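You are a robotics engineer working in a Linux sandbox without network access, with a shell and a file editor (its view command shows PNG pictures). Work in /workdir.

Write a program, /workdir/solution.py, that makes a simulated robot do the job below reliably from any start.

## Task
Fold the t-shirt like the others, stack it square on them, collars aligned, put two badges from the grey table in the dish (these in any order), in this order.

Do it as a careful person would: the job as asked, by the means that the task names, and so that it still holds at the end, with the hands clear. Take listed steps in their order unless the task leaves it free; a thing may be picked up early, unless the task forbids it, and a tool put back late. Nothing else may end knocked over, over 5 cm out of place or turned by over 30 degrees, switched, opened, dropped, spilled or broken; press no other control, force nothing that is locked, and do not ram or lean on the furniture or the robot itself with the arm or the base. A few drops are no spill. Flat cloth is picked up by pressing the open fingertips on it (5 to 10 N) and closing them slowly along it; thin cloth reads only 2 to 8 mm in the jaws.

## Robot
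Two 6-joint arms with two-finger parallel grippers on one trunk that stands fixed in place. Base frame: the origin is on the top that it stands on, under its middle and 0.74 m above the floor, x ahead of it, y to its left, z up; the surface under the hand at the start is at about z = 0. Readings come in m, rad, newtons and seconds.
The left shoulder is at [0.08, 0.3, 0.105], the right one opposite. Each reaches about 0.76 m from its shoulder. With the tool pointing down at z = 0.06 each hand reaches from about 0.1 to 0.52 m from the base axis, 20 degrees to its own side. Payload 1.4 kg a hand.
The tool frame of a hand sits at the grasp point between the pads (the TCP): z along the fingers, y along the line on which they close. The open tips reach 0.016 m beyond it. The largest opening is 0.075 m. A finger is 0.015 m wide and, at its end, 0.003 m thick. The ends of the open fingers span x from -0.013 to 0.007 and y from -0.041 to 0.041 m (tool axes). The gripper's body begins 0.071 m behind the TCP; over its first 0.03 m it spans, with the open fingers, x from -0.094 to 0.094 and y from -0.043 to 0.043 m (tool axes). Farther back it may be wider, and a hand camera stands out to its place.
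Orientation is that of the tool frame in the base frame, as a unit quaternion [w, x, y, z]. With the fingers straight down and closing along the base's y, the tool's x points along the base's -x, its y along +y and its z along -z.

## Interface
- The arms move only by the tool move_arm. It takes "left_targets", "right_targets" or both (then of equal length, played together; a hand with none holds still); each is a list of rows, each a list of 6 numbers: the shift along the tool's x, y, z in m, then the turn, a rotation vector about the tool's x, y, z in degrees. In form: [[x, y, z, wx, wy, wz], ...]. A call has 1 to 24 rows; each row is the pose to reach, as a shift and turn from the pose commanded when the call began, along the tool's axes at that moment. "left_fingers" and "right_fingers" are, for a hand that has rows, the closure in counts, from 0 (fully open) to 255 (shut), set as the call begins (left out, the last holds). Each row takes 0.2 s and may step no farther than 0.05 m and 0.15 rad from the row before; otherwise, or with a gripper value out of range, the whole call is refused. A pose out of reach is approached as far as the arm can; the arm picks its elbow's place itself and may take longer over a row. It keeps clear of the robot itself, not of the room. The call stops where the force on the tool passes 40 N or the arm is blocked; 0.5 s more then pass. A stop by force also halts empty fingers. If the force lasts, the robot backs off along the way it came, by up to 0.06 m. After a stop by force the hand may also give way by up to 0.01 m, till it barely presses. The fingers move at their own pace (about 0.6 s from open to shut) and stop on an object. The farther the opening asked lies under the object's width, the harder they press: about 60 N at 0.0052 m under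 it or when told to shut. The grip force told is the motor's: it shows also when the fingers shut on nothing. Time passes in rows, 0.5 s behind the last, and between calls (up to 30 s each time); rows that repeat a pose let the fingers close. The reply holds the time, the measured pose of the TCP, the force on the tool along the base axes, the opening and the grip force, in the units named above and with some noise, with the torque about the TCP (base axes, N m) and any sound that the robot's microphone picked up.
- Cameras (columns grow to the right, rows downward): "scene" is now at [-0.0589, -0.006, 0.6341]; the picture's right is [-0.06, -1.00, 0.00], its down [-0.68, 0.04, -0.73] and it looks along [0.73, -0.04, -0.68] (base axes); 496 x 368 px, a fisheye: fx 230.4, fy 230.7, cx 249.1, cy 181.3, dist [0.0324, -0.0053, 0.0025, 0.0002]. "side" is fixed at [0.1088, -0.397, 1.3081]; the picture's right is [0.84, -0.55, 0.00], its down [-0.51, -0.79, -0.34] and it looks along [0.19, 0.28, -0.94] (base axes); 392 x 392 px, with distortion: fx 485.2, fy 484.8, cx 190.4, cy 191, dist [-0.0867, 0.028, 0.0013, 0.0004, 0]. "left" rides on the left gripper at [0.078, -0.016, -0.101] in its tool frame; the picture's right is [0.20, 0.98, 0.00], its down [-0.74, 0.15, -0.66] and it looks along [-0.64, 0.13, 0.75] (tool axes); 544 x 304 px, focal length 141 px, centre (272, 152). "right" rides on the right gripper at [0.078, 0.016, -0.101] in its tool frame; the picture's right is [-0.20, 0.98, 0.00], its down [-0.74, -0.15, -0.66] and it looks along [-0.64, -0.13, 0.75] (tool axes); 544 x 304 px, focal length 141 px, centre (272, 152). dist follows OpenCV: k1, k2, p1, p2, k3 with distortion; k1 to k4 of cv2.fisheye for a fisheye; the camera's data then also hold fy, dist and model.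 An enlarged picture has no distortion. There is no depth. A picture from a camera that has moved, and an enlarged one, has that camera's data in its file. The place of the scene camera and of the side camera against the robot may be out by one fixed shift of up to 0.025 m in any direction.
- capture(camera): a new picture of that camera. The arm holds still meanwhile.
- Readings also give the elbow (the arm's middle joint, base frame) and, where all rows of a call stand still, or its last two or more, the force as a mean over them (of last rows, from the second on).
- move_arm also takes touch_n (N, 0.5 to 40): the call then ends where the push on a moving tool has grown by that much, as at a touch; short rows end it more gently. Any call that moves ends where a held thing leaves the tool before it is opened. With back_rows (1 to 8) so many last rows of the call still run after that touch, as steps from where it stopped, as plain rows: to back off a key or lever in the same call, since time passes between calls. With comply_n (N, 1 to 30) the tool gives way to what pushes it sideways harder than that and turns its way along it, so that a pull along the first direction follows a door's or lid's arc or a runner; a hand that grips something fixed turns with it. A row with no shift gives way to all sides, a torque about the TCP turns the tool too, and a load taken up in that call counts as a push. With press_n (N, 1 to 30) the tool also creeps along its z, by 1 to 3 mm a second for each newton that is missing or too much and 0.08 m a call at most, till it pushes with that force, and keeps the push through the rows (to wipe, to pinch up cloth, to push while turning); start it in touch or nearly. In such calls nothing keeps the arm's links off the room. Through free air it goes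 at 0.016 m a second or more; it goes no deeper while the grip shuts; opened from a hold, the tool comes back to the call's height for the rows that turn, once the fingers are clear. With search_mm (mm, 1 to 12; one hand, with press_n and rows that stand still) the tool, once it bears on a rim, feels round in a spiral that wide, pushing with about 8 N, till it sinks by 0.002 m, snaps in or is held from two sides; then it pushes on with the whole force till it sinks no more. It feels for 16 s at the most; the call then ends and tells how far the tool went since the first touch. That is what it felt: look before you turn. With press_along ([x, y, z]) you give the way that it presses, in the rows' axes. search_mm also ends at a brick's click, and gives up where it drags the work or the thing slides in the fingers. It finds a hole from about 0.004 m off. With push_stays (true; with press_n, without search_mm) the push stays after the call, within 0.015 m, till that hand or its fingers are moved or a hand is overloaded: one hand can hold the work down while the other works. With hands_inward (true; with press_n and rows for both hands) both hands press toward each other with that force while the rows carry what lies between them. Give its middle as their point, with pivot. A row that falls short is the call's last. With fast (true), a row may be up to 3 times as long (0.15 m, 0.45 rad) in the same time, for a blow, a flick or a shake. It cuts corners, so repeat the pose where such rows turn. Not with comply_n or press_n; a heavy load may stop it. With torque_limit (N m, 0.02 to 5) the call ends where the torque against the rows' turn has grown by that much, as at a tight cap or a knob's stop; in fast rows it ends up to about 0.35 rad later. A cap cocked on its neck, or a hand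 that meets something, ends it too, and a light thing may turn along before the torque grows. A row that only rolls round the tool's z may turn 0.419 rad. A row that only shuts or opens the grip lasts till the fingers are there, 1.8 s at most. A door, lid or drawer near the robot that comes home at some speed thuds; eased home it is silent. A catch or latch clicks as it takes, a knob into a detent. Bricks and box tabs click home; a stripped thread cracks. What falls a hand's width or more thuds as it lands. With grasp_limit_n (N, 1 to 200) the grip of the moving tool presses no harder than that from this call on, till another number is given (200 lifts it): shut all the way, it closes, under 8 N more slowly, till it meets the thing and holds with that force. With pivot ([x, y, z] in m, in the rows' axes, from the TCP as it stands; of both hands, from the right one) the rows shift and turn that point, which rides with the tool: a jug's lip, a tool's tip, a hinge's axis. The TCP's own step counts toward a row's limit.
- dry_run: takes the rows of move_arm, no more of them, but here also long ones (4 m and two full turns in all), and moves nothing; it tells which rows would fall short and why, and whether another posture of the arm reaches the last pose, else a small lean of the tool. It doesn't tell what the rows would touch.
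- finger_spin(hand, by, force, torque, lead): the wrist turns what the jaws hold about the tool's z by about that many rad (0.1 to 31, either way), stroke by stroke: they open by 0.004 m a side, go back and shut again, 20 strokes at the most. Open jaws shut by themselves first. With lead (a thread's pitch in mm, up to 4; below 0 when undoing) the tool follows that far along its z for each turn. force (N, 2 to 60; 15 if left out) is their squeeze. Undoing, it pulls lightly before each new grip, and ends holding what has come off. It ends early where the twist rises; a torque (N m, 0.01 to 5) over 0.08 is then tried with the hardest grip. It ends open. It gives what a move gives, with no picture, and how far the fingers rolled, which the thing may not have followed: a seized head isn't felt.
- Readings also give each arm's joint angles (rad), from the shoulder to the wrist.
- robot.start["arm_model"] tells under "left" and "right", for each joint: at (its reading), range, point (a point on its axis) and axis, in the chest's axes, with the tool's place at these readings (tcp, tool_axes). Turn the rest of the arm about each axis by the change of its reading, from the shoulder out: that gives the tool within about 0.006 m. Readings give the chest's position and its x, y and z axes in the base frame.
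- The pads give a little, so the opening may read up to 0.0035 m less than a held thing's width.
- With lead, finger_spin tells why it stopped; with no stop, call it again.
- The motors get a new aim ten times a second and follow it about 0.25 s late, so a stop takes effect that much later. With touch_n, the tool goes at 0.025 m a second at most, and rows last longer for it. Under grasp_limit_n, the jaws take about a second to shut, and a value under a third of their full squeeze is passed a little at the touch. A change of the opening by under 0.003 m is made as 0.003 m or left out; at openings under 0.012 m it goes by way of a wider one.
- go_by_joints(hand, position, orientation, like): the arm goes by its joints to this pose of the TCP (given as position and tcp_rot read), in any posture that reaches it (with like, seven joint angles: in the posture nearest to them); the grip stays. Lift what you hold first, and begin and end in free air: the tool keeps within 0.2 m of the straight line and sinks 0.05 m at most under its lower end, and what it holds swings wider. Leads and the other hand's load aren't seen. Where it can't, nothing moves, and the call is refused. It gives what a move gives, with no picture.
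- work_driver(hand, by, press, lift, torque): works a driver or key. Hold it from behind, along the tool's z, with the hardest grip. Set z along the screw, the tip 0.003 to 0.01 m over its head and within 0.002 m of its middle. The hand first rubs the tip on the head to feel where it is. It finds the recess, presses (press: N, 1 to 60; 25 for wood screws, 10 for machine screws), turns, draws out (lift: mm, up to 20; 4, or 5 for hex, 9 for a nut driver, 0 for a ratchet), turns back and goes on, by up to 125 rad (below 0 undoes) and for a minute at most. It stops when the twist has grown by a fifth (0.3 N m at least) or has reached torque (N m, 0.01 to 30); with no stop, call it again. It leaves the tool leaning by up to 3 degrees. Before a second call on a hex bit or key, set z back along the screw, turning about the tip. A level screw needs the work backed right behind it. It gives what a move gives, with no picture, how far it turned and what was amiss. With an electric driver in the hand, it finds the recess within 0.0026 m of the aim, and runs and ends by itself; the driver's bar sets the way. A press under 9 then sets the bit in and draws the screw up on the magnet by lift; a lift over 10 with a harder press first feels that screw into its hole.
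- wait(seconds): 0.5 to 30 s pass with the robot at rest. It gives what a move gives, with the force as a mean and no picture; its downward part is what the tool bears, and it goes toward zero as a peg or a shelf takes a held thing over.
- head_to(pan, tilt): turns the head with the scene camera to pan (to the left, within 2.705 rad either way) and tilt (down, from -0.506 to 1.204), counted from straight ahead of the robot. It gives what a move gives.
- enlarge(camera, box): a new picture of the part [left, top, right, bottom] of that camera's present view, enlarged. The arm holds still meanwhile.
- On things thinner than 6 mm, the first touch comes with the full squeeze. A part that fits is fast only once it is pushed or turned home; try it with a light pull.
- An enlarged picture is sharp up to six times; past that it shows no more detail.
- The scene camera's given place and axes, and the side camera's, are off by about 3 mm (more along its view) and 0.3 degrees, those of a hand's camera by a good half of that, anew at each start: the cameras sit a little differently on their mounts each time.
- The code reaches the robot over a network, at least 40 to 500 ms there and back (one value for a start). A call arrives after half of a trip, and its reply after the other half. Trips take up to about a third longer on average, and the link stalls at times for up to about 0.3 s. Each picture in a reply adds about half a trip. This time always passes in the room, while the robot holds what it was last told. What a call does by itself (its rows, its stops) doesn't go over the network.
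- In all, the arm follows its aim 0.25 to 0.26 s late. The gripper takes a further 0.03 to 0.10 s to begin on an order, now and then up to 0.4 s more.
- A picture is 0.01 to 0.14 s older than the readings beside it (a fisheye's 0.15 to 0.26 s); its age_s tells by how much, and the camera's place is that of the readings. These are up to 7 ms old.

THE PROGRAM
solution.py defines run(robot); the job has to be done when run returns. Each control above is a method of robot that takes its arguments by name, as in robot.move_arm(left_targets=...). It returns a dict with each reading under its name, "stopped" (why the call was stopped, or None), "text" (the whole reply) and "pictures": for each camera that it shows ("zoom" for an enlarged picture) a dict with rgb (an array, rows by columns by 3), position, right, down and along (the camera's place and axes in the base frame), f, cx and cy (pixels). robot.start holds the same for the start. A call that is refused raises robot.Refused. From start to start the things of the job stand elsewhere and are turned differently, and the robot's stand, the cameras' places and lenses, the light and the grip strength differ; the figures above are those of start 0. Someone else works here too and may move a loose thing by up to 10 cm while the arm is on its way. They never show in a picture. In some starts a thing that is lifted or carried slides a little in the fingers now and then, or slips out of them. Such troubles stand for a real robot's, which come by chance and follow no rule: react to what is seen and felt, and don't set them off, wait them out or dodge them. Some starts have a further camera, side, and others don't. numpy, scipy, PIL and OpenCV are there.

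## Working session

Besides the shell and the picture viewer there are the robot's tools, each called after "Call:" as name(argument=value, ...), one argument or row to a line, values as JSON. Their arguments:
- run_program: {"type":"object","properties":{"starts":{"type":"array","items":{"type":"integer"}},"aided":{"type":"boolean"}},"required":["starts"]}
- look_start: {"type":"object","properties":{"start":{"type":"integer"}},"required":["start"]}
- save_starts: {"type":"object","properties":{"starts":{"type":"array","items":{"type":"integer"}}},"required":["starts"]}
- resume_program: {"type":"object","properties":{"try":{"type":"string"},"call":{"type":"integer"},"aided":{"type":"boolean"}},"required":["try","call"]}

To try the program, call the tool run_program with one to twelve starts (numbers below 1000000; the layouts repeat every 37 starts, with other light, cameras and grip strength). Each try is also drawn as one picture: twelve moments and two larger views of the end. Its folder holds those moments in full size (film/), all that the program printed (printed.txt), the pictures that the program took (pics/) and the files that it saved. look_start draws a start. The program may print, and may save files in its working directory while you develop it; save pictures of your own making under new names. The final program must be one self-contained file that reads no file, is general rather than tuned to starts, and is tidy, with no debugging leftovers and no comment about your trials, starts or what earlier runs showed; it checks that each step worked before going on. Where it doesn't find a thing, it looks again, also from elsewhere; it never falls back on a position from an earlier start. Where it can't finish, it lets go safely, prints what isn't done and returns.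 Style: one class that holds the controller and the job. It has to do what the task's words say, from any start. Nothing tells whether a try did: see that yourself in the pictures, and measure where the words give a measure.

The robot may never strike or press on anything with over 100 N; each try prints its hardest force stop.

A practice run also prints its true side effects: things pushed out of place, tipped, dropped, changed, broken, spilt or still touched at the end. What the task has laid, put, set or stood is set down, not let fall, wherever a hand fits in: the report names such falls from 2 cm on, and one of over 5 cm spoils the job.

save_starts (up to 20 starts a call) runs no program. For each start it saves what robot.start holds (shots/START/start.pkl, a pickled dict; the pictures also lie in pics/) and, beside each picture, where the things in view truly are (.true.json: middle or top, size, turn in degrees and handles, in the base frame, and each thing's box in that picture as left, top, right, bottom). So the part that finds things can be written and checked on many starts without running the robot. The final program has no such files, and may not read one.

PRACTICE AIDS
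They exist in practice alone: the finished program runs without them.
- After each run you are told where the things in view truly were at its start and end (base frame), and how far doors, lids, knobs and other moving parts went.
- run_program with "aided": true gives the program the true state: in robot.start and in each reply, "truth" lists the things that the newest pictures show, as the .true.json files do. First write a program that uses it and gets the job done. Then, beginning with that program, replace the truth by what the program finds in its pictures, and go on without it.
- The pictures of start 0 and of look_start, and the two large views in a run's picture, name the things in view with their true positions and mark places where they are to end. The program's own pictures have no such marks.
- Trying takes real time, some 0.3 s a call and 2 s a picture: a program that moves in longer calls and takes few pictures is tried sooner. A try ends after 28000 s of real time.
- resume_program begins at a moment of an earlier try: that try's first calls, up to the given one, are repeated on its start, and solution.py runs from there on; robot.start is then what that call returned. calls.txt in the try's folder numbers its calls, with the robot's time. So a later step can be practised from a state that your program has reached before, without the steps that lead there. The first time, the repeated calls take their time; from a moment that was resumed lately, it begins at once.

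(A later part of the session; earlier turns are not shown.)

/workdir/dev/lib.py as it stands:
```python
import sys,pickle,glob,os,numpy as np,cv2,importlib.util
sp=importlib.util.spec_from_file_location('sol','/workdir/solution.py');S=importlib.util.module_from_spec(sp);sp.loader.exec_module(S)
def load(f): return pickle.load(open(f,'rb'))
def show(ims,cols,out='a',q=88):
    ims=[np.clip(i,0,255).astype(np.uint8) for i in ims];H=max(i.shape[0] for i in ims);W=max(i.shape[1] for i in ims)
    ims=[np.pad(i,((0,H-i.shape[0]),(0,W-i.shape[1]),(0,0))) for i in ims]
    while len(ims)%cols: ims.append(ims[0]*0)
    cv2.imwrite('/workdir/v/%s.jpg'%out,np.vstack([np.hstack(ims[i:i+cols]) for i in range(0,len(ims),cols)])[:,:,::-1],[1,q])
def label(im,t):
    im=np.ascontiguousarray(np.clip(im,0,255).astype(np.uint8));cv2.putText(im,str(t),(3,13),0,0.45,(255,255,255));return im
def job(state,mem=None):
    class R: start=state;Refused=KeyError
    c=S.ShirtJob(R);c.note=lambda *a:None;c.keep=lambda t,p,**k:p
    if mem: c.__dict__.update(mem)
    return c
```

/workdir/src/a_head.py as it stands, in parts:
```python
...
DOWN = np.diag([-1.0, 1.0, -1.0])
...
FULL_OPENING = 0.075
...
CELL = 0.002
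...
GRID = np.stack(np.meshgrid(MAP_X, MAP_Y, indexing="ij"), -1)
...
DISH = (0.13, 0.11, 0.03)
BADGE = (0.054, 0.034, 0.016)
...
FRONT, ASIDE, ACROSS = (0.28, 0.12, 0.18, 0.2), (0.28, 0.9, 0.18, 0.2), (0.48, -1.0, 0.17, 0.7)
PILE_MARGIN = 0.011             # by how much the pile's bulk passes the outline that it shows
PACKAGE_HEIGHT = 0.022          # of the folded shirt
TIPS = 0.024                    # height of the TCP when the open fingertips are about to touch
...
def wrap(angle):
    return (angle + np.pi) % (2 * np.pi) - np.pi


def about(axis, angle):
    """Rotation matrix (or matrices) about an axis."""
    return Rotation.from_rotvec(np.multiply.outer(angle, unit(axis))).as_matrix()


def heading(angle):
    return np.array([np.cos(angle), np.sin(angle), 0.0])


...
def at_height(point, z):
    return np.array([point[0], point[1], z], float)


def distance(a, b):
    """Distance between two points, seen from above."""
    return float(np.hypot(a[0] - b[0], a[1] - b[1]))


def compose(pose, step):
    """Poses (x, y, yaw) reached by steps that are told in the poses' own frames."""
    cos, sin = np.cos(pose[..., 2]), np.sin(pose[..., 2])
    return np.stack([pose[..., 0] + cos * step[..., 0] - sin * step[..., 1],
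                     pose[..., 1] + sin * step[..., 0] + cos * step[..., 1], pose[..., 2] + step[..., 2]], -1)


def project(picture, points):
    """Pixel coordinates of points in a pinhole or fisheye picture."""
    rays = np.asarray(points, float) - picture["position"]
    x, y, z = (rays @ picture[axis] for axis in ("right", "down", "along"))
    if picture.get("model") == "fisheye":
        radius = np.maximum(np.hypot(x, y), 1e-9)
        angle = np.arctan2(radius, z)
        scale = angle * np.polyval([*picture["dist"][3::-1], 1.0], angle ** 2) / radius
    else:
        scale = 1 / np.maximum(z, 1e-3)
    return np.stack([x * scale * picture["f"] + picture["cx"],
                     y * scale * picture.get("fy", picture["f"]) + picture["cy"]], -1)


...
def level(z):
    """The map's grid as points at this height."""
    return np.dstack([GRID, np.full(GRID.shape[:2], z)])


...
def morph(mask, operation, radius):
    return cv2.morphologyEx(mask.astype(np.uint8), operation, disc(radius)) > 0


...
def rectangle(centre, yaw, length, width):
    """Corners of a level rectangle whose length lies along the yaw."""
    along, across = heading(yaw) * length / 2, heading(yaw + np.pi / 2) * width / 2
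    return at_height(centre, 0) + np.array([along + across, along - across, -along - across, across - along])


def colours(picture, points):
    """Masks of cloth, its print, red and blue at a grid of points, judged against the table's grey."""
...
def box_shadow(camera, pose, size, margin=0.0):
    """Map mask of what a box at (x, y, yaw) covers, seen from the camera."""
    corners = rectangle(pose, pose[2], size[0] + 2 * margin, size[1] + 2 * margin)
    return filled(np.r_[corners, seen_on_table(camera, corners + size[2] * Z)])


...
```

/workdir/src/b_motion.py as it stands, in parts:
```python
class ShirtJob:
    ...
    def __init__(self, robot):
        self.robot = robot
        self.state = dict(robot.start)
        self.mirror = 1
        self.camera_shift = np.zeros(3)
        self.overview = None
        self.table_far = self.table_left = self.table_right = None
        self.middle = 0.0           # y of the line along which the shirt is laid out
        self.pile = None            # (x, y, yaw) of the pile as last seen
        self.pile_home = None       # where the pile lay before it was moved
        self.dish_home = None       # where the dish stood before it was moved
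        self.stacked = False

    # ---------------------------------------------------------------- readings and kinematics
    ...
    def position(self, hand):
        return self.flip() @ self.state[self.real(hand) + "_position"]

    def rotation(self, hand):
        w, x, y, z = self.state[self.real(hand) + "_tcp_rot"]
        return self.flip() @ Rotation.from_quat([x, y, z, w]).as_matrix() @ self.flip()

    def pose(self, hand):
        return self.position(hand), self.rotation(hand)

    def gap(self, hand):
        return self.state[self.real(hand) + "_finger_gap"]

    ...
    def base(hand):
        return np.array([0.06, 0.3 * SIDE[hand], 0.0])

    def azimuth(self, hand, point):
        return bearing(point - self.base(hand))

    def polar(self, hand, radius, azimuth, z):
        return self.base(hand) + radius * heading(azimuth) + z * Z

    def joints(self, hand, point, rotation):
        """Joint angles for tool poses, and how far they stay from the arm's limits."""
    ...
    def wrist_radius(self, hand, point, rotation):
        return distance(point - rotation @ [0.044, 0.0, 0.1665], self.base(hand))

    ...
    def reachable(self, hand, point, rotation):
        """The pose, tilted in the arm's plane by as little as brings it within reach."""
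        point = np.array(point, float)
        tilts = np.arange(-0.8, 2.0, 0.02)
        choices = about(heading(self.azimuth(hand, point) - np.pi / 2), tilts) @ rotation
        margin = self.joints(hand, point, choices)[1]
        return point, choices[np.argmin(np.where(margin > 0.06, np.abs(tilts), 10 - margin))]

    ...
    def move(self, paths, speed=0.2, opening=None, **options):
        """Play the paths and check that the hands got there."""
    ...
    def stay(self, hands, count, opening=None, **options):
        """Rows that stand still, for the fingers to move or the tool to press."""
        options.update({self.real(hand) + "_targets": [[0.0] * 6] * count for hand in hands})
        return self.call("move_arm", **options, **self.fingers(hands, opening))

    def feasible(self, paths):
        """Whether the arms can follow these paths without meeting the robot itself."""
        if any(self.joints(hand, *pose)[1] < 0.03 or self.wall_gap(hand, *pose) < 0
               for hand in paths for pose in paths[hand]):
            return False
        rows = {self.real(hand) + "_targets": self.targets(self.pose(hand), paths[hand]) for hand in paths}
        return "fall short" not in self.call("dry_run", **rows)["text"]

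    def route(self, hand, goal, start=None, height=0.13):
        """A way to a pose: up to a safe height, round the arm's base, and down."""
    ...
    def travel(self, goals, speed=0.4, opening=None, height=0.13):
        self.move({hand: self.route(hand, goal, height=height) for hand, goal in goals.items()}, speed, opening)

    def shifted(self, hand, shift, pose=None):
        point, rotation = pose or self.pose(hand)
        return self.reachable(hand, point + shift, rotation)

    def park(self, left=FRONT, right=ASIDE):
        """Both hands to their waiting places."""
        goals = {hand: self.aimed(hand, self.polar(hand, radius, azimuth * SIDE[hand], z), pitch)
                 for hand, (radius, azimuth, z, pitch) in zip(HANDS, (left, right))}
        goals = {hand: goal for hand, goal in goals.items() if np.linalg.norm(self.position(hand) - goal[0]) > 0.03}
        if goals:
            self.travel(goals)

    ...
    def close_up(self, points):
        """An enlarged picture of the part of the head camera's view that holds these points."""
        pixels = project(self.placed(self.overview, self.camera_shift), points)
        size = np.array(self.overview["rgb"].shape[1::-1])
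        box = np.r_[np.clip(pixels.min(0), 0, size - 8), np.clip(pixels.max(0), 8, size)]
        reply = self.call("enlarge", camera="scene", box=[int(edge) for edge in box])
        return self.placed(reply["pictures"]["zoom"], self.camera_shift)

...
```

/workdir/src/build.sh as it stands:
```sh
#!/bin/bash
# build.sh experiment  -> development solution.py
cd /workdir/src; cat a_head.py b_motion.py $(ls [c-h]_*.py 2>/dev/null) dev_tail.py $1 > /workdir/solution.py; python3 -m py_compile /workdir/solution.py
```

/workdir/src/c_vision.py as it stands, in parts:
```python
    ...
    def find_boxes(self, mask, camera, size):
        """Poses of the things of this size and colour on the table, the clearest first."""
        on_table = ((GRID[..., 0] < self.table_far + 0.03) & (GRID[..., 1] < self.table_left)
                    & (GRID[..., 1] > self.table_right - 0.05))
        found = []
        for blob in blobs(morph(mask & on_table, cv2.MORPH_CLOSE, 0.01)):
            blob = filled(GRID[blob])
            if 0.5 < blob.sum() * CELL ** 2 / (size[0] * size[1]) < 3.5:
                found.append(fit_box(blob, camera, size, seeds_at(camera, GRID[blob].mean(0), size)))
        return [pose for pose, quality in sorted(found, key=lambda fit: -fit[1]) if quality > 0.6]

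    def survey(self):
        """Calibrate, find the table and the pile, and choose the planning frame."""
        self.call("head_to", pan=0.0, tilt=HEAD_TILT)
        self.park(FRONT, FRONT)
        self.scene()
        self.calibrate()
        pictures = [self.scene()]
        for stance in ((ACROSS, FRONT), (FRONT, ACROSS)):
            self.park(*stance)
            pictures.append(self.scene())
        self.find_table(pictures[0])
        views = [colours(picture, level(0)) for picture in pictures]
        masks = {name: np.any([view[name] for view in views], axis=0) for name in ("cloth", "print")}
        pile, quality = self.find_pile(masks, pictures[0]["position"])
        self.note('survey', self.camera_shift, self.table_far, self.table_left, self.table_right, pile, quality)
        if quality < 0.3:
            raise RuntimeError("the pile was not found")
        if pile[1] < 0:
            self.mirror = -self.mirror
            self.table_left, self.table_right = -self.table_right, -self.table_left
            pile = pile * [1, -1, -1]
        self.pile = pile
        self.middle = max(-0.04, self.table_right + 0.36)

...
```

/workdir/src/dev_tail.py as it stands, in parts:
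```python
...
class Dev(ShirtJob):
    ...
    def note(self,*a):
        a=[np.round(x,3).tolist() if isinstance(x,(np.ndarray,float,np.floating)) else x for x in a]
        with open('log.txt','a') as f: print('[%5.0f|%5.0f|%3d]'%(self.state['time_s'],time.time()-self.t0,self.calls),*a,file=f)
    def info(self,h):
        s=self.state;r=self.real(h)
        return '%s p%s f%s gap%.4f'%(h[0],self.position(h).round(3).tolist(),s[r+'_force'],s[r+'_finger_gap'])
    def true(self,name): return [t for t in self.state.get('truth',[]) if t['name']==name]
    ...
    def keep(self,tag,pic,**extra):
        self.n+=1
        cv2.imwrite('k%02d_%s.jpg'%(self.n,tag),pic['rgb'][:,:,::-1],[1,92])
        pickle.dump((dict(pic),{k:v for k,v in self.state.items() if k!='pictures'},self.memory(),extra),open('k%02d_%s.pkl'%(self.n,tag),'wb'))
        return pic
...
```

View /workdir/v/a.jpg

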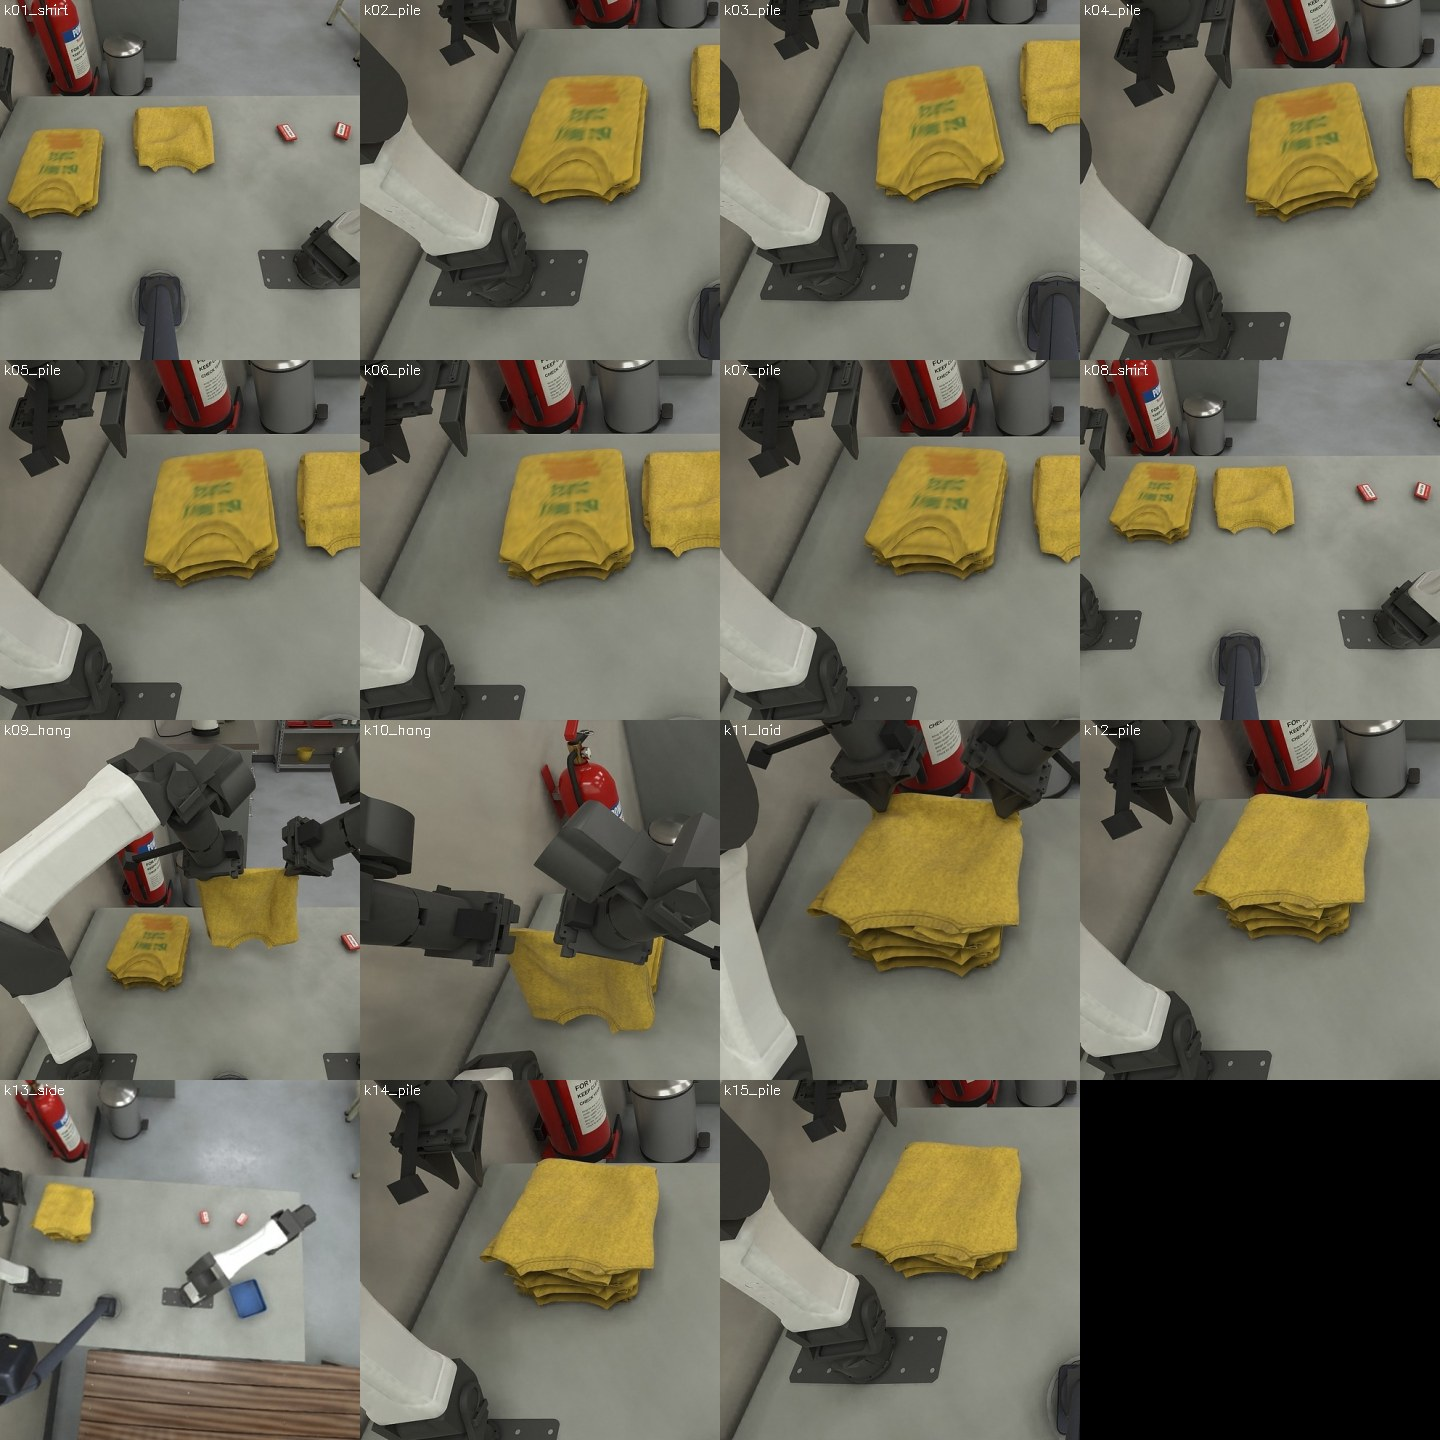

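```bash
cd /workdir; cat > src/d_things.py <<'EOF'

    # ---------------------------------------------------------------- the dish and the badges

    def look_at_things(self):
        """Poses of the dish and of the badges on the table, and how many badges lie in the dish."""
        red = blue = np.zeros(GRID.shape[:2], bool)
        area = rectangle([0.29, self.table_right / 2 + 0.11], 0, 0.66, 0.26 - self.table_right)
        for right in (ASIDE, FRONT, ACROSS, BEHIND):
            self.park(FRONT, right)
            picture = self.keep('things', self.close_up(area))
            masks, camera = colours(picture, level(0)), picture["position"]
            red, blue = red | masks["red"], blue | masks["blue"]
            dishes = self.find_boxes(blue, camera, DISH)
            if dishes:
                within = box_shadow(camera, dishes[0], DISH, -0.006)
                badges = self.find_boxes(red & ~within, camera, BADGE)
                marked = morph(red & within, cv2.MORPH_CLOSE, 0.012).sum() * CELL ** 2 / (BADGE[0] * BADGE[1])
                placed = int(marked > 0.4) + int(marked > 1.7)
                self.note('things', dishes[0], [b.round(3).tolist() for b in badges], marked, self.things())
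                if len(badges) + placed >= 2:
                    return dishes[0], [self.look_at_badge(badge) for badge in badges], placed
        raise RuntimeError("the dish and the two badges were not all found")

    def look_at_badge(self, badge):
        """The badge's pose from a closer picture, if that shows it."""
        picture = self.close_up(rectangle(badge, 0, 0.2, 0.2))
        found = self.find_boxes(colours(picture, level(0))["red"], picture["position"], BADGE)
        return next((pose for pose in found if distance(pose, badge) < 0.015), badge)

    def plan_carry(self, thing, goals, holds):
        """The right hand's poses to take a thing and to set it down at one of the goals.

        A hold is (x, y, closing direction, cost) in the thing's own frame.
        """
        choices = []
        for goal, hold, turn, tilt in itertools.product(goals, holds, (0, np.pi), np.arange(-6, 7) * 0.125):
            poses = []
            for place in thing, goal:
                x, y, closing = compose(place, np.array(hold[:3]))
                poses.append((np.array([x, y, TIPS]), about(Z, closing + turn - np.pi / 2) @ about(Y, tilt) @ DOWN))
            (first, first_margin), (last, last_margin) = (self.joints("right", *pose) for pose in poses)
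            raised = min(self.joints("right", point + 0.04 * Z, rotation)[1] for point, rotation in poses)
            near = min(self.wrist_radius("right", *pose) for pose in poses)
            twist = wrap(goal[2] - thing[2]) - (last[0] - first[0]) - (first[5] - last[5])
            if min(first_margin, last_margin, raised) > 0.08 and near > 0.165 and abs(twist) < 2 and tilt < 0.3:
                choices.append((hold[3] + abs(tilt) + 0.05 * (abs(first[5]) + abs(last[5])), poses))
        for _, (take, put) in sorted(choices, key=lambda choice: choice[0])[:12]:
            if self.feasible({"right": self.route("right", take) + self.low_way(take, put, 0.04) + [put]}):
                return take, put
        raise RuntimeError("the hand cannot reach the thing and its place")

    def low_way(self, take, put, lift):
        """Poses round the right arm's base that keep a carried thing level, a little above the table."""
        ends = [np.r_[distance(point, self.base("right")), self.azimuth("right", point), point[2] + lift]
                for point, _ in (take, put)]
        rolls = [self.joints("right", *pose)[0] @ [1, 0, 0, 0, 0, -1] for pose in (take, put)]
        turn = Rotation.from_matrix(put[1] @ take[1].T).as_rotvec()[2]
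        turn += 2 * np.pi * np.round((rolls[1] - rolls[0] - turn) / (2 * np.pi))
        return [(self.polar("right", *ends[0] + (ends[1] - ends[0]) * share), about(Z, turn * share) @ take[1])
                for share in np.linspace(0, 1, 5)]

    def lower(self, pose):
        """Bring the right hand down to a pose, stopping at a touch; whether it got there."""
        self.move({"right": [self.shifted("right", 0.03 * Z, pose)]}, speed=0.15)
        try:
            self.move({"right": [pose]}, speed=0.04, touch_n=8)
        except RuntimeError:
            self.note('touched', self.info('right'))
        return self.position("right")[2] < pose[0][2] + 0.008

    def carry(self, take, put, widths, floor=0.0):
        """Take a thing whose width lies between these two, and set it down; whether all went well."""
        dish = widths[0] < 0.01
        rise = 0.006 * dish - 0.003 * (not dish)
        self.travel({"right": self.shifted("right", 0.05 * Z, take)}, opening=0.04 if dish else FULL_OPENING, height=0.1)
        done = self.lower(self.shifted("right", rise * Z, take))
        if done:
            self.stay(["right"], 1, opening=0.0)
            self.note('took', self.info('right'))
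            done = widths[0] < self.gap("right") < widths[1]
        if done:
            rise = self.position("right")[2] - TIPS
            try:
                self.move({"right": self.low_way(take, put, rise + (0.028 if dish else 0.04))}, speed=0.15)
                self.keep('carried', self.close_up(rectangle(put[0], 0, 0.3, 0.3)))
            except RuntimeError as error:
                self.note(error)
                done = False
            done = done and self.gap("right") > widths[0]
            self.lower(self.shifted("right", (rise + floor) * Z, put) if done else
                       self.reachable("right", at_height(self.position("right"), TIPS + rise), self.rotation("right")))
            self.note('put', self.info('right'))
        self.stay(["right"], 1, opening=min(self.gap("right") + (0.025 if dish else 0.01), FULL_OPENING))
        self.move({"right": [self.shifted("right", 0.07 * Z)]}, speed=0.15)
        return done

    def carry_dish(self, dish, goals):
        holds = [(*(DISH[side % 2] / 2 - 0.005) * heading(side * np.pi / 2)[:2], side * np.pi / 2, 0.15 * (1 - side % 2))
                 for side in range(4)]
        return self.carry(*self.plan_carry(dish, goals, holds), (0.0003, 0.015))

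    def carry_badge(self, badge, goals, floor=0.0):
        holds = [(0, 0, np.pi / 2, 0.0), (0, 0, 0.0, 0.6)]
        return self.carry(*self.plan_carry(badge, goals, holds), (0.025, 0.066), floor)

    def free_place(self, thing, size, others):
        """The nearest spot beside the work area where a thing is clear of the others' (place, radius)."""
        x, y = np.moveaxis(GRID[::5, ::5], -1, 0)
        radius = np.hypot(x - self.base("right")[0], y - self.base("right")[1])
        free = (y + size[1] / 2 < self.middle - WORK_WIDTH / 2 - 0.005) & (y > self.table_right + 0.3 * size[1] + 0.01)
        free &= (radius > 0.21) & (radius < 0.45) & (x > 0.0) & (x < self.table_far - size[0] / 2)
        for place, reach in others:
            free &= np.hypot(x - place[0], y - place[1]) > reach + size[0] / 2
        if not free.any():
            raise RuntimeError("there is no free place beside the work area")
        return GRID[::5, ::5][free][np.argmin(np.hypot(x - thing[0], y - thing[1])[free])]

    def in_the_way(self, thing, size):
        corners = rectangle(thing, thing[2], *size[:2])
        return corners[:, 1].max() > self.middle - WORK_WIDTH / 2 + 0.02 and corners[:, 0].max() > 0.11

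    def clear_table(self):
        """Set the badges and the dish aside where they are in the shirt's way."""
        for _ in range(9):
            dish, badges, _ = self.look_at_things()
            crowded = self.in_the_way(dish, DISH)
            berth = self.free_place([0.2, dish[1]], DISH, []) if crowded else dish
            movers = [badge for badge in badges
                      if self.in_the_way(badge, BADGE) or crowded and distance(badge, berth) < 0.11]
            if movers:
                others = [(badge, 0.04) for badge in badges if badge is not movers[0]]
                spot = self.free_place(movers[0], BADGE, others + [(dish, 0.09), (berth, 0.09)])
                self.carry_badge(movers[0], [np.r_[spot, yaw] for yaw in (0, np.pi)])
            elif crowded:
                if self.dish_home is None:
                    self.dish_home = dish
                self.carry_dish(dish, [np.r_[berth, dish[2] - wrap(2 * dish[2]) / 2]])
            else:
                return
        raise RuntimeError("the table could not be cleared")

    def return_dish(self):
        """Put the dish back where it stood."""
        for _ in range(6):
            dish, badges, _ = self.look_at_things()
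            home = self.dish_home
            if home is None or distance(dish, home) < 0.02 and abs(wrap(2 * (dish[2] - home[2]))) < 0.4:
                self.dish_home = None
                return
            blocking = [badge for badge in badges if distance(badge, home) < 0.1]
            if blocking:
                others = [(badge, 0.04) for badge in badges if badge is not blocking[0]]
                spot = self.free_place(blocking[0], BADGE, others + [(dish, 0.09), (home, 0.09)])
                self.carry_badge(blocking[0], [np.r_[spot, yaw] for yaw in (0, np.pi)])
            else:
                self.carry_dish(dish, [np.r_[home[:2], dish[2] + wrap(2 * (home[2] - dish[2])) / 2]])
        raise RuntimeError("the dish did not get back to its place")

    def put_badges(self):
        """Set the badges in the dish, side by side."""
        ends = [1, -1]
        for _ in range(8):
            dish, badges, placed = self.look_at_things()
            if not badges:
                return
            along = heading(wrap(2 * dish[2]) / 2) if placed == 0 else along
            spot = dish[:2] + 0.024 * ends[placed % 2] * along[:2]
            self.carry_badge(badges[0], [np.r_[spot, dish[2] + yaw] for yaw in (np.pi / 2, -np.pi / 2)], floor=0.006)
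        raise RuntimeError("the badges did not get into the dish")
EOF
python3 - <<'EOF'
p='/workdir/src/a_head.py';s=open(p).read()
s=s.replace("PILE_MARGIN = 0.011 ","BEHIND = (0.28, 1.5, 0.18, 0.2)\nWORK_WIDTH = 0.58               # of the strip of table that unfolding the shirt takes\nPILE_MARGIN = 0.011 ")
open(p,'w').write(s)
p='/workdir/src/c_vision.py';s=open(p).read()
s=s.replace("self.middle = max(-0.04, self.table_right + 0.36)","self.middle = float(np.clip(self.table_right + 0.41, -0.05, 0.05))")
s=s.replace("(GRID[..., 1] < self.table_left)\n","(GRID[..., 1] < 0.25)\n")
s=s.replace("if quality > 0.6]","if quality > 0.6\n                and pose[0] < self.table_far]")
open(p,'w').write(s)
p='/workdir/src/dev_tail.py';s=open(p).read()
s+='''    def things(self):
        m=self.mirror
        return [(t['name'][0],t['centre'][0],m*t['centre'][1],t['centre'][2],round(m*float(wrap(np.radians(t['yaw']))),2)) for t in self.true('dish')+self.true('badge')]
'''
open(p,'w').write(s)
EOF
cat > src/x3.py <<'EOF'
def run(robot):
    c=Dev(robot)
    try:
        c.survey();c.clear_table();c.note('cleared');c.return_dish();c.note('returned');c.put_badges();c.note('done')
    except RuntimeError as e: c.note('failed',e)
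EOF
src/build.sh x3.py
python3 - <<'EOF'
import sys;sys.path.insert(0,'/workdir/dev')
from lib import *
c=job({})
# sign of roll against a turn about Z
p=np.array([0.35,-0.3,0.024])
for a in (0,0.5): print(c.joints('right',p,S.about(S.Z,a)@S.DOWN)[0].round(2), c.joints('right',p,S.about(S.Z,a)@S.about(S.Y,0.3)@S.DOWN)[0].round(2),(S.about(S.Y,0.3)@S.DOWN)[:,2])
EOF
```

```text
[0.   0.3  1.88 0.96 1.57 0.  ] [0.   0.58 1.57 1.29 1.57 0.  ] [-0.29552021  0.         -0.95533649]
[ 0.06  0.29  1.9   0.95  1.57 -0.44] [ 0.12  0.55  1.63  1.25  1.46 -0.37] [-0.29552021  0.         -0.95533649]
```

```bash
cd /workdir; python3 - <<'EOF'
p='/workdir/src/d_things.py';s=open(p).read()
s=s.replace(" and abs(twist) < 2 and tilt < 0.3:"," and abs(twist) < 2:").replace("np.arange(-6, 7) * 0.125","np.arange(-5, 6) * 0.125")
a=s.index("    def free_place");b=s.index("    def in_the_way")
s=s[:a]+'''    def free_place(self, thing, size, others):
        """The nearest spot beside the work area where a thing is clear of the others' (place, radius)."""
        spots = GRID[::3, ::3].reshape(-1, 2)
        x, y = spots.T
        radius = np.linalg.norm(spots - self.base("right")[:2], axis=1)
        free = (radius > 0.21) & (radius < 0.45) & (x > 0.0) & (x < self.table_far - 0.05)
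        free &= y > self.table_right + 0.025 + 0.12 * size[0]
        for place, reach in others:
            free &= np.linalg.norm(spots - place[:2], axis=1) > reach + size[0] / 2
        intrusion = np.maximum(y + size[0] / 2 + 0.01 - (self.middle - WORK_WIDTH / 2), 0)
        return spots[np.argmin(np.where(free, np.linalg.norm(spots - thing[:2], axis=1) + 10 * intrusion, np.inf))]

'''+s[b:]
s=s.replace('''            if dishes:
''','''            if dishes:
                self.dish_yaw = dishes[0][2] = self.dish_yaw + wrap(2 * (dishes[0][2] - self.dish_yaw)) / 2
''')
s=s.replace('''    def carry_dish(self, dish, goals):''','''    def carry_dish(self, dish, goal):''')
s=s.replace('''        return self.carry(*self.plan_carry(dish, goals, holds), (0.0003, 0.015))''','''        if self.carry(*self.plan_carry(dish, [goal], holds), (0.0003, 0.015)):
            self.dish_yaw = goal[2]''')
s=s.replace("self.carry_dish(dish, [np.r_[berth, dish[2] - wrap(2 * dish[2]) / 2]])","self.carry_dish(dish, np.r_[berth, dish[2] - wrap(4 * dish[2]) / 4])")
s=s.replace("self.carry_dish(dish, [np.r_[home[:2], dish[2] + wrap(2 * (home[2] - dish[2])) / 2]])","self.carry_dish(dish, home)")
s=s.replace("abs(wrap(2 * (dish[2] - home[2]))) < 0.4","abs(wrap(dish[2] - home[2])) < 0.2")
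s=s.replace("self.free_place([0.2, dish[1]], DISH, [])","self.free_place(np.array([0.2, dish[1]]), DISH, [])")
s=s.replace("        ends = [1, -1]\n","").replace('''            along = heading(wrap(2 * dish[2]) / 2) if placed == 0 else along
            spot = dish[:2] + 0.024 * ends[placed % 2] * along[:2]
''','''            spot = dish[:2] + (-0.024 if placed else 0.024) * heading(dish[2])[:2]
''')
open(p,'w').write(s)
p='/workdir/src/b_motion.py';s=open(p).read()
s=s.replace("        self.stacked = False\n","        self.dish_yaw = 0.0         # followed from look to look, as the dish's two ends are alike\n        self.stacked = False\n")
open(p,'w').write(s)
EOF
src/build.sh x3.py
```

```text
(no output)
```

Call:
run_program(
  starts=[13,25,9,7],
  aided=true,
)

```text
start 13: the program ran to its end; ended at 82 s after 68 calls; force stops 0; side effects: none; picture: runs/038_start13/film.png
truly, at the start (base frame, m): yellow t-shirt middle [0.327, 0.248, 0.022], its own corners (two of the hem, then the upper outer ends) [[0.378, 0.27, 0.003], [0.322, 0.243, 0.002], [0.296, 0.311, 0.001], [0.367, 0.132, 0.002]], the middle of its top edge [0.28, 0.215, 0.002], 22% lying open; badge middle [0.489, -0.145, 0.008], turned -15.0 degrees; badge dish top [0.331, 0.026, 0.004], turned -179.0 degrees; badge middle [0.461, 0.058, 0.008], turned 19.0 degrees; dish middle [0.331, 0.026, 0.015], turned -179.0 degrees; folded yellow t-shirt middle [0.37, 0.605, 0.031], turned 93.0 degrees; folded yellow t-shirt middle [0.377, 0.612, 0.052], turned 92.0 degrees; folded yellow t-shirt middle [0.376, 0.613, 0.01], turned 90.0 degrees
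truly, at the end (base frame, m): yellow t-shirt middle [0.327, 0.248, 0.022], its own corners (two of the hem, then the upper outer ends) [[0.378, 0.27, 0.003], [0.322, 0.243, 0.002], [0.296, 0.311, 0.001], [0.367, 0.132, 0.002]], the middle of its top edge [0.28, 0.215, 0.002], 22% lying open; badge middle [0.456, -0.275, 0.008], turned 0.0 degrees; badge dish top [0.331, 0.026, 0.004], turned -179.0 degrees; badge middle [0.384, -0.277, 0.008], turned -1.0 degrees; folded yellow t-shirt middle [0.377, 0.612, 0.052], turned 92.0 degrees; folded yellow t-shirt middle [0.37, 0.605, 0.031], turned 93.0 degrees; folded yellow t-shirt middle [0.376, 0.613, 0.01], turned 90.0 degrees; dish middle [0.331, 0.026, 0.015], turned -179.0 degrees

start 25: the program ran to its end; ended at 182 s after 121 calls; force stops 0; side effects: none; picture: runs/038_start25/film.png
truly, at the start (base frame, m): yellow t-shirt middle [0.214, -0.187, 0.022], its own corners (two of the hem, then the upper outer ends) [[0.158, -0.194, 0.003], [0.219, -0.183, 0.002], [0.226, -0.256, 0.001], [0.206, -0.064, 0.002]], the middle of its top edge [0.268, -0.168, 0.002], 22% lying open; badge middle [0.338, 0.254, 0.008], turned -133.0 degrees; badge dish top [0.53, 0.221, 0.004], turned 99.0 degrees; badge middle [0.114, 0.078, 0.008], turned 153.0 degrees; folded yellow t-shirt middle [0.274, -0.363, 0.052], turned -78.0 degrees; folded yellow t-shirt middle [0.279, -0.352, 0.031], turned -77.0 degrees; folded yellow t-shirt middle [0.276, -0.359, 0.01], turned -80.0 degrees; dish middle [0.53, 0.221, 0.015], turned 99.0 degrees
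truly, at the end (base frame, m): yellow t-shirt middle [0.214, -0.187, 0.022], its own corners (two of the hem, then the upper outer ends) [[0.158, -0.194, 0.003], [0.219, -0.183, 0.002], [0.226, -0.256, 0.001], [0.206, -0.064, 0.002]], the middle of its top edge [0.268, -0.168, 0.002], 22% lying open; badge middle [0.36, 0.373, 0.008], turned 176.0 degrees; badge dish top [0.53, 0.221, 0.004], turned 99.0 degrees; badge middle [0.425, 0.373, 0.008], turned 177.0 degrees; folded yellow t-shirt middle [0.274, -0.363, 0.052], turned -78.0 degrees; folded yellow t-shirt middle [0.279, -0.352, 0.031], turned -77.0 degrees; folded yellow t-shirt middle [0.276, -0.359, 0.01], turned -80.0 degrees; dish middle [0.53, 0.221, 0.015], turned 99.0 degrees

start 9: the program ran to its end; ended at 66 s after 57 calls; force stops 0; side effects: none; picture: runs/038_start9/film.png
truly, at the start (base frame, m): yellow t-shirt middle [0.399, -0.103, 0.022], its own corners (two of the hem, then the upper outer ends) [[0.452, -0.084, 0.003], [0.395, -0.108, 0.002], [0.372, -0.038, 0.001], [0.432, -0.221, 0.002]], the middle of its top edge [0.35, -0.133, 0.002], 22% lying open; badge middle [0.154, -0.676, 0.008], turned 17.0 degrees; badge dish top [0.039, -0.483, 0.004], turned 168.0 degrees; badge middle [0.428, -0.451, 0.008], turned -17.0 degrees; folded yellow t-shirt middle [0.4, 0.265, 0.052], turned 58.0 degrees; folded yellow t-shirt middle [0.395, 0.26, 0.031], turned 59.0 degrees; folded yellow t-shirt middle [0.403, 0.262, 0.01], turned 57.0 degrees; dish middle [0.039, -0.483, 0.015], turned 168.0 degrees
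truly, at the end (base frame, m): yellow t-shirt middle [0.399, -0.103, 0.022], its own corners (two of the hem, then the upper outer ends) [[0.452, -0.084, 0.003], [0.395, -0.108, 0.002], [0.372, -0.038, 0.001], [0.432, -0.221, 0.002]], the middle of its top edge [0.35, -0.133, 0.002], 22% lying open; badge middle [0.057, -0.494, 0.012], turned -104.0 degrees; badge dish top [0.039, -0.483, 0.004], turned 168.0 degrees; badge middle [0.007, -0.489, 0.012], turned -107.0 degrees; folded yellow t-shirt middle [0.4, 0.265, 0.052], turned 58.0 degrees; folded yellow t-shirt middle [0.395, 0.26, 0.031], turned 59.0 degrees; folded yellow t-shirt middle [0.403, 0.262, 0.01], turned 57.0 degrees; dish middle [0.039, -0.483, 0.015], turned 168.0 degrees

start 7: the program ran to its end; ended at 77 s after 48 calls; force stops 0; side effects: none; picture: runs/038_start7/film.png
truly, at the start (base frame, m): yellow t-shirt middle [0.349, 0.276, 0.022], its own corners (two of the hem, then the upper outer ends) [[0.401, 0.298, 0.003], [0.345, 0.271, 0.002], [0.318, 0.339, 0.001], [0.391, 0.16, 0.002]], the middle of its top edge [0.303, 0.242, 0.002], 22% lying open; badge middle [0.093, -0.151, 0.008], turned -71.0 degrees; badge dish top [0.396, -0.051, 0.004], turned 149.0 degrees; badge middle [0.303, -0.264, 0.008], turned 81.0 degrees; folded yellow t-shirt middle [0.337, 0.521, 0.052], turned 113.0 degrees; folded yellow t-shirt middle [0.334, 0.518, 0.031], turned 114.0 degrees; folded yellow t-shirt middle [0.336, 0.524, 0.01], turned 111.0 degrees; dish middle [0.396, -0.051, 0.015], turned 149.0 degrees
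truly, at the end (base frame, m): yellow t-shirt middle [0.349, 0.276, 0.022], its own corners (two of the hem, then the upper outer ends) [[0.401, 0.298, 0.003], [0.345, 0.271, 0.002], [0.318, 0.339, 0.001], [0.391, 0.16, 0.002]], the middle of its top edge [0.303, 0.242, 0.002], 22% lying open; badge middle [0.384, -0.277, 0.008], turned -179.0 degrees; badge dish top [0.396, -0.051, 0.004], turned 149.0 degrees; badge middle [0.434, -0.325, 0.008], turned 7.0 degrees; folded yellow t-shirt middle [0.337, 0.521, 0.052], turned 113.0 degrees; folded yellow t-shirt middle [0.334, 0.518, 0.031], turned 114.0 degrees; folded yellow t-shirt middle [0.336, 0.524, 0.01], turned 111.0 degrees; dish middle [0.396, -0.051, 0.015], turned 149.0 degrees
```

```bash
cd /workdir; for d in $(ls -d runs/038*); do echo $d; cut -c1-230 $d/log.txt; done
```

```text
runs/038_start13
[    9|   11| 10] survey [0.004, 0.009, -0.019] 0.546 0.832 -0.358 [0.373, 0.611, 0.29] 0.35
[   13|   14| 12] things [0.33, 0.025, 0.026] [[0.461, 0.057, 3.515], [0.49, -0.146, -0.127]] 0.0 [('d', 0.331, 0.026, 0.015, -3.12), ('b', 0.489, -0.145, 0.008, -0.26), ('b', 0.461, 0.058, 0.008, 0.33)]
[   20|   19| 18] stop r p[0.462, 0.058, 0.044] f[-2.4, -2.9, -1.4] gap0.0749
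[   20|   19| 18] touched r p[0.462, 0.058, 0.044] f[-2.4, -2.9, -1.4] gap0.0749
[   25|   24| 22] things [0.33, 0.025, 0.025] [[0.462, 0.057, 0.397], [0.49, -0.146, -0.13]] 0.0 [('d', 0.331, 0.026, 0.015, -3.12), ('b', 0.489, -0.145, 0.008, -0.26), ('b', 0.461, 0.058, 0.008, 0.33)]
[   33|   29| 28] stop r p[0.463, 0.057, 0.02] f[2.9, 1.9, 0.4] gap0.0749
[   33|   29| 28] touched r p[0.463, 0.057, 0.02] f[2.9, 1.9, 0.4] gap0.0749
[   34|   31| 29] took r p[0.463, 0.057, 0.02] f[-4.4, -3.1, 0.5] gap0.0329
[   41|   38| 33] put r p[0.459, -0.276, 0.021] f[0.4, -0.2, 2.0] gap0.0329
[   45|   42| 37] things [0.33, 0.025, 0.025] [[0.455, -0.275, 0.067], [0.49, -0.146, -0.123]] 0.0 [('d', 0.331, 0.026, 0.015, -3.12), ('b', 0.456, -0.275, 0.008, 0.0), ('b', 0.489, -0.145, 0.008, -0.26)]
[   51|   47| 43] stop r p[0.491, -0.144, 0.045] f[-3.6, -1.4, -0.9] gap0.0749
[   51|   47| 43] touched r p[0.491, -0.144, 0.045] f[-3.6, -1.4, -0.9] gap0.0749
[   56|   50| 47] things [0.33, 0.025, 0.025] [[0.456, -0.275, 3.202], [0.49, -0.146, -0.117]] 0.0 [('d', 0.331, 0.026, 0.015, -3.12), ('b', 0.456, -0.275, 0.008, 0.0), ('b', 0.489, -0.145, 0.008, -0.26)]
[   62|   55| 53] stop r p[0.492, -0.145, 0.028] f[-0.1, 0.2, -1.6] gap0.0749
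[   62|   55| 53] touched r p[0.492, -0.145, 0.028] f[-0.1, 0.2, -1.6] gap0.0749
[   63|   56| 54] took r p[0.493, -0.146, 0.031] f[5.3, 2.0, 3.5] gap0.0325
[   68|   61| 58] put r p[0.388, -0.277, 0.031] f[0.7, -0.4, 2.0] gap0.0325
[   72|   64| 62] things [0.33, 0.025, 0.027] [] 0.0 [('d', 0.331, 0.026, 0.015, -3.12), ('b', 0.456, -0.275, 0.008, 0.0), ('b', 0.384, -0.277, 0.008, -0.02)]
[   75|   66| 64] things [0.331, 0.025, 0.026] [[0.453, -0.276, -0.022]] 0.0 [('d', 0.331, 0.026, 0.015, -3.12), ('b', 0.456, -0.275, 0.008, 0.0), ('b', 0.384, -0.277, 0.008, -0.02)]
[   78|   68| 66] things [0.33, 0.025, 0.025] [[0.453, -0.276, -0.02]] 0.0 [('d', 0.331, 0.026, 0.015, -3.12), ('b', 0.456, -0.275, 0.008, 0.0), ('b', 0.384, -0.277, 0.008, -0.02)]
[   82|   72| 68] things [0.33, 0.025, 0.025] [[0.453, -0.276, -0.02]] 0.0 [('d', 0.331, 0.026, 0.015, -3.12), ('b', 0.456, -0.275, 0.008, 0.0), ('b', 0.384, -0.277, 0.008, -0.02)]
[   82|   72| 68] failed the dish and the two badges were not all found
runs/038_start25
[   13|   11| 10] survey [-0.005, 0.0, -0.011] 0.644 0.454 -0.732 [0.259, -0.358, -3.032] 0.625
[   17|   14| 12] things [0.526, -0.219, 1.45] [[0.338, -0.254, 2.292], [0.114, -0.078, 0.493], [0.325, -0.473, -0.174]] 0.0 [('b', 0.338, -0.254, 0.008, 2.32), ('b', 0.114, -0.078, 0.008, -2.67)]
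[   28|   23| 20] took r p[0.338, -0.254, 0.02] f[1.6, -0.2, 0.7] gap0.0330
[   36|   30| 24] put r p[0.358, -0.374, 0.02] f[-0.6, -0.1, 1.4] gap0.0330
[   41|   35| 28] things [0.526, -0.219, 1.443] [[0.36, -0.373, 0.152], [0.114, -0.078, 3.636], [0.325, -0.473, -0.173]] 0.0 [('b', 0.36, -0.373, 0.008, -3.07), ('b', 0.114, -0.078, 0.008, -2.67)]
[   53|   44| 36] took r p[0.112, -0.078, 0.021] f[1.7, -1.2, 6.0] gap0.0330
[   62|   54| 40] put r p[0.43, -0.373, 0.022] f[2.0, 0.8, 0.8] gap0.0330
[   68|   58| 44] things [0.526, -0.219, 1.431] [[0.362, -0.373, -0.094], [0.325, -0.473, -0.206]] 0.0 [('b', 0.36, -0.373, 0.008, -3.07), ('b', 0.425, -0.373, 0.008, -3.09)]
[   78|   65| 51] took r p[0.324, -0.474, 0.019] f[-3.0, -2.0, -0.6] gap0.0000
[   84|   69| 55] things [0.527, -0.219, 1.425] [[0.362, -0.373, -0.093], [0.325, -0.472, -0.166]] 0.0 [('b', 0.36, -0.373, 0.008, -3.07), ('b', 0.425, -0.373, 0.008, -3.09)]
[   95|   76| 62] took r p[0.324, -0.473, 0.019] f[-2.1, -2.0, -0.5] gap0.0000
[  100|   80| 66] things [0.527, -0.219, 1.426] [[0.362, -0.373, -0.093], [0.325, -0.472, -0.214]] 0.0 [('b', 0.36, -0.373, 0.008, -3.07), ('b', 0.425, -0.373, 0.008, -3.09)]
[  111|   87| 73] took r p[0.325, -0.471, 0.02] f[-2.6, -1.6, -0.5] gap0.0000
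[  116|   91| 77] things [0.528, -0.22, 1.463] [[0.422, -0.372, 3.058]] 0.0 [('b', 0.36, -0.373, 0.008, -3.07), ('b', 0.425, -0.373, 0.008, -3.09)]
[  119|   94| 79] things [0.527, -0.219, 1.425] [[0.422, -0.372, -0.06], [0.326, -0.472, 2.892]] 0.0 [('d', 0.53, -0.221, 0.015, -1.73), ('b', 0.36, -0.373, 0.008, -3.07), ('b', 0.425, -0.373, 0.008, -3.09)]
[  130|  101| 86] took r p[0.325, -0.471, 0.02] f[0.3, 0.1, 0.2] gap0.0000
[  136|  104| 90] things [0.527, -0.219, 1.427] [[0.362, -0.373, -0.094], [0.325, -0.473, -0.205]] 0.0 [('b', 0.36, -0.373, 0.008, -3.07), ('b', 0.425, -0.373, 0.008, -3.09)]
[  147|  111| 97] took r p[0.324, -0.475, 0.02] f[-1.5, -1.6, 1.7] gap0.0000
[  152|  115|101] things [0.527, -0.219, 1.449] [[0.422, -0.372, -0.058], [0.326, -0.472, -0.248]] 0.0 [('b', 0.36, -0.373, 0.008, -3.07), ('b', 0.425, -0.373, 0.008, -3.09)]
[  163|  122|108] took r p[0.323, -0.472, 0.021] f[-0.3, -0.4, 1.2] gap0.0000
[  168|  125|112] things [0.527, -0.219, 1.428] [[0.422, -0.372, 3.056], [0.325, -0.472, -0.213]] 0.0 [('b', 0.36, -0.373, 0.008, -3.07), ('b', 0.425, -0.373, 0.008, -3.09)]
[  179|  131|119] took r p[0.324, -0.474, 0.021] f[-1.0, -1.9, -0.4] gap0.0000
[  182|  132|121] failed the table could not be cleared
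runs/038_start7
[   12|   13| 10] survey [0.009, 0.009, -0.018] 0.544 0.36 -0.358 [0.35, 0.495, 1.947] 0.625
[   16|   17| 12] things [0.395, -0.052, -0.536] [[0.094, -0.151, -1.26], [0.302, -0.265, 1.34]] 0.0 [('d', 0.396, -0.051, 0.015, 2.6), ('b', 0.093, -0.151, 0.008, -1.24), ('b', 0.303, -0.264, 0.008, 1.41)]
[   28|   25| 19] took r p[0.095, -0.152, 0.023] f[-0.1, -0.4, 0.5] gap0.0333
[   36|   34| 23] put r p[0.387, -0.277, 0.021] f[0.0, -0.9, 1.9] gap0.0331
[   41|   38| 27] things [0.395, -0.051, -0.552] [[0.383, -0.278, 3.242], [0.302, -0.265, 1.34]] 0.0 [('d', 0.396, -0.051, 0.015, 2.6), ('b', 0.384, -0.277, 0.008, -3.12), ('b', 0.303, -0.264, 0.008, 1.41)]
[   52|   47| 34] took r p[0.305, -0.268, 0.021] f[-0.9, 0.8, 0.0] gap0.0331
[   60|   56| 38] put r p[0.436, -0.327, 0.024] f[-0.9, 0.2, 2.2] gap0.0331
[   65|   60| 42] things [0.395, -0.051, -0.57] [] 0.0 [('d', 0.396, -0.051, 0.015, 2.6), ('b', 0.384, -0.277, 0.008, -3.12), ('b', 0.434, -0.325, 0.008, 0.12)]
[   68|   62| 44] things [0.395, -0.052, -0.564] [] 0.0 [('d', 0.396, -0.051, 0.015, 2.6), ('b', 0.384, -0.277, 0.008, -3.12), ('b', 0.434, -0.325, 0.008, 0.12)]
[   71|   64| 46] things [0.395, -0.052, -0.541] [] 0.0 [('d', 0.396, -0.051, 0.015, 2.6), ('b', 0.384, -0.277, 0.008, -3.12), ('b', 0.434, -0.325, 0.008, 0.12)]
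[   76|   67| 48] things [0.395, -0.052, -0.541] [] 0.0 [('d', 0.396, -0.051, 0.015, 2.6), ('b', 0.384, -0.277, 0.008, -3.12), ('b', 0.434, -0.325, 0.008, 0.12)]
[   76|   67| 48] failed the dish and the two badges were not all found
runs/038_start9
[   10|   14| 10] survey [-0.013, 0.003, -0.014] 0.596 0.484 -0.714 [0.396, 0.258, -0.594] 0.525
[   14|   17| 12] things [0.04, -0.483, -0.183] [[0.43, -0.451, 2.947]] 0.0 [('d', 0.039, -0.483, 0.015, 2.93), ('b', 0.154, -0.676, 0.008, 0.3), ('b', 0.428, -0.451, 0.008, -0.3)]
[   16|   20| 14] things [0.041, -0.483, -0.224] [[0.429, -0.451, 2.899], [0.157, -0.677, 3.267]] 0.0 [('d', 0.039, -0.483, 0.015, 2.93), ('b', 0.154, -0.676, 0.008, 0.3), ('b', 0.428, -0.451, 0.008, -0.3)]
[   16|   21| 16] cleared
[   19|   24| 18] things [0.04, -0.483, -0.176] [[0.429, -0.451, -0.127]] 0.0 [('d', 0.039, -0.483, 0.015, 2.93), ('b', 0.154, -0.676, 0.008, 0.3), ('b', 0.428, -0.451, 0.008, -0.3)]
[   21|   26| 20] things [0.041, -0.483, -0.238] [[0.429, -0.451, -0.127], [0.157, -0.677, 0.12]] 0.0 [('d', 0.039, -0.483, 0.015, 2.93), ('b', 0.154, -0.676, 0.008, 0.3), ('b', 0.428, -0.451, 0.008, -0.3)]
[   21|   28| 22] returned
[   24|   30| 24] things [0.04, -0.484, -0.249] [[0.43, -0.451, -0.209]] 0.0 [('d', 0.039, -0.483, 0.015, 2.93), ('b', 0.154, -0.676, 0.008, 0.3), ('b', 0.428, -0.451, 0.008, -0.3)]
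[   26|   32| 26] things [0.041, -0.483, -0.221] [[0.43, -0.451, -0.212], [0.157, -0.678, 0.127]] 0.0 [('d', 0.039, -0.483, 0.015, 2.93), ('b', 0.154, -0.676, 0.008, 0.3), ('b', 0.428, -0.451, 0.008, -0.3)]
[   33|   38| 33] took r p[0.431, -0.452, 0.02] f[1.3, -1.1, 3.2] gap0.0329
[   40|   46| 37] put r p[0.065, -0.487, 0.027] f[0.0, -0.4, 0.9] gap0.0329
[   44|   49| 41] things [0.04, -0.483, -0.171] [] 1.1 [('d', 0.039, -0.483, 0.015, 2.93), ('b', 0.057, -0.494, 0.012, -1.82), ('b', 0.154, -0.676, 0.008, 0.3)]
[   47|   51| 43] things [0.041, -0.482, -0.223] [[0.157, -0.677, 0.127]] 1.124 [('d', 0.039, -0.483, 0.015, 2.93), ('b', 0.057, -0.494, 0.012, -1.82), ('b', 0.154, -0.676, 0.008, 0.3)]
[   55|   57| 49] took r p[0.157, -0.678, 0.019] f[-0.1, -1.0, 0.4] gap0.0329
[   62|   64| 53] put r p[0.017, -0.477, 0.026] f[0.3, 0.7, 1.2] gap0.0329
[   66|   67| 57] things [0.039, -0.483, -0.182] [] 2.477 [('d', 0.039, -0.483, 0.015, 2.93), ('b', 0.057, -0.494, 0.012, -1.82), ('b', 0.007, -0.489, 0.012, -1.87)]
[   66|   67| 57] done
```

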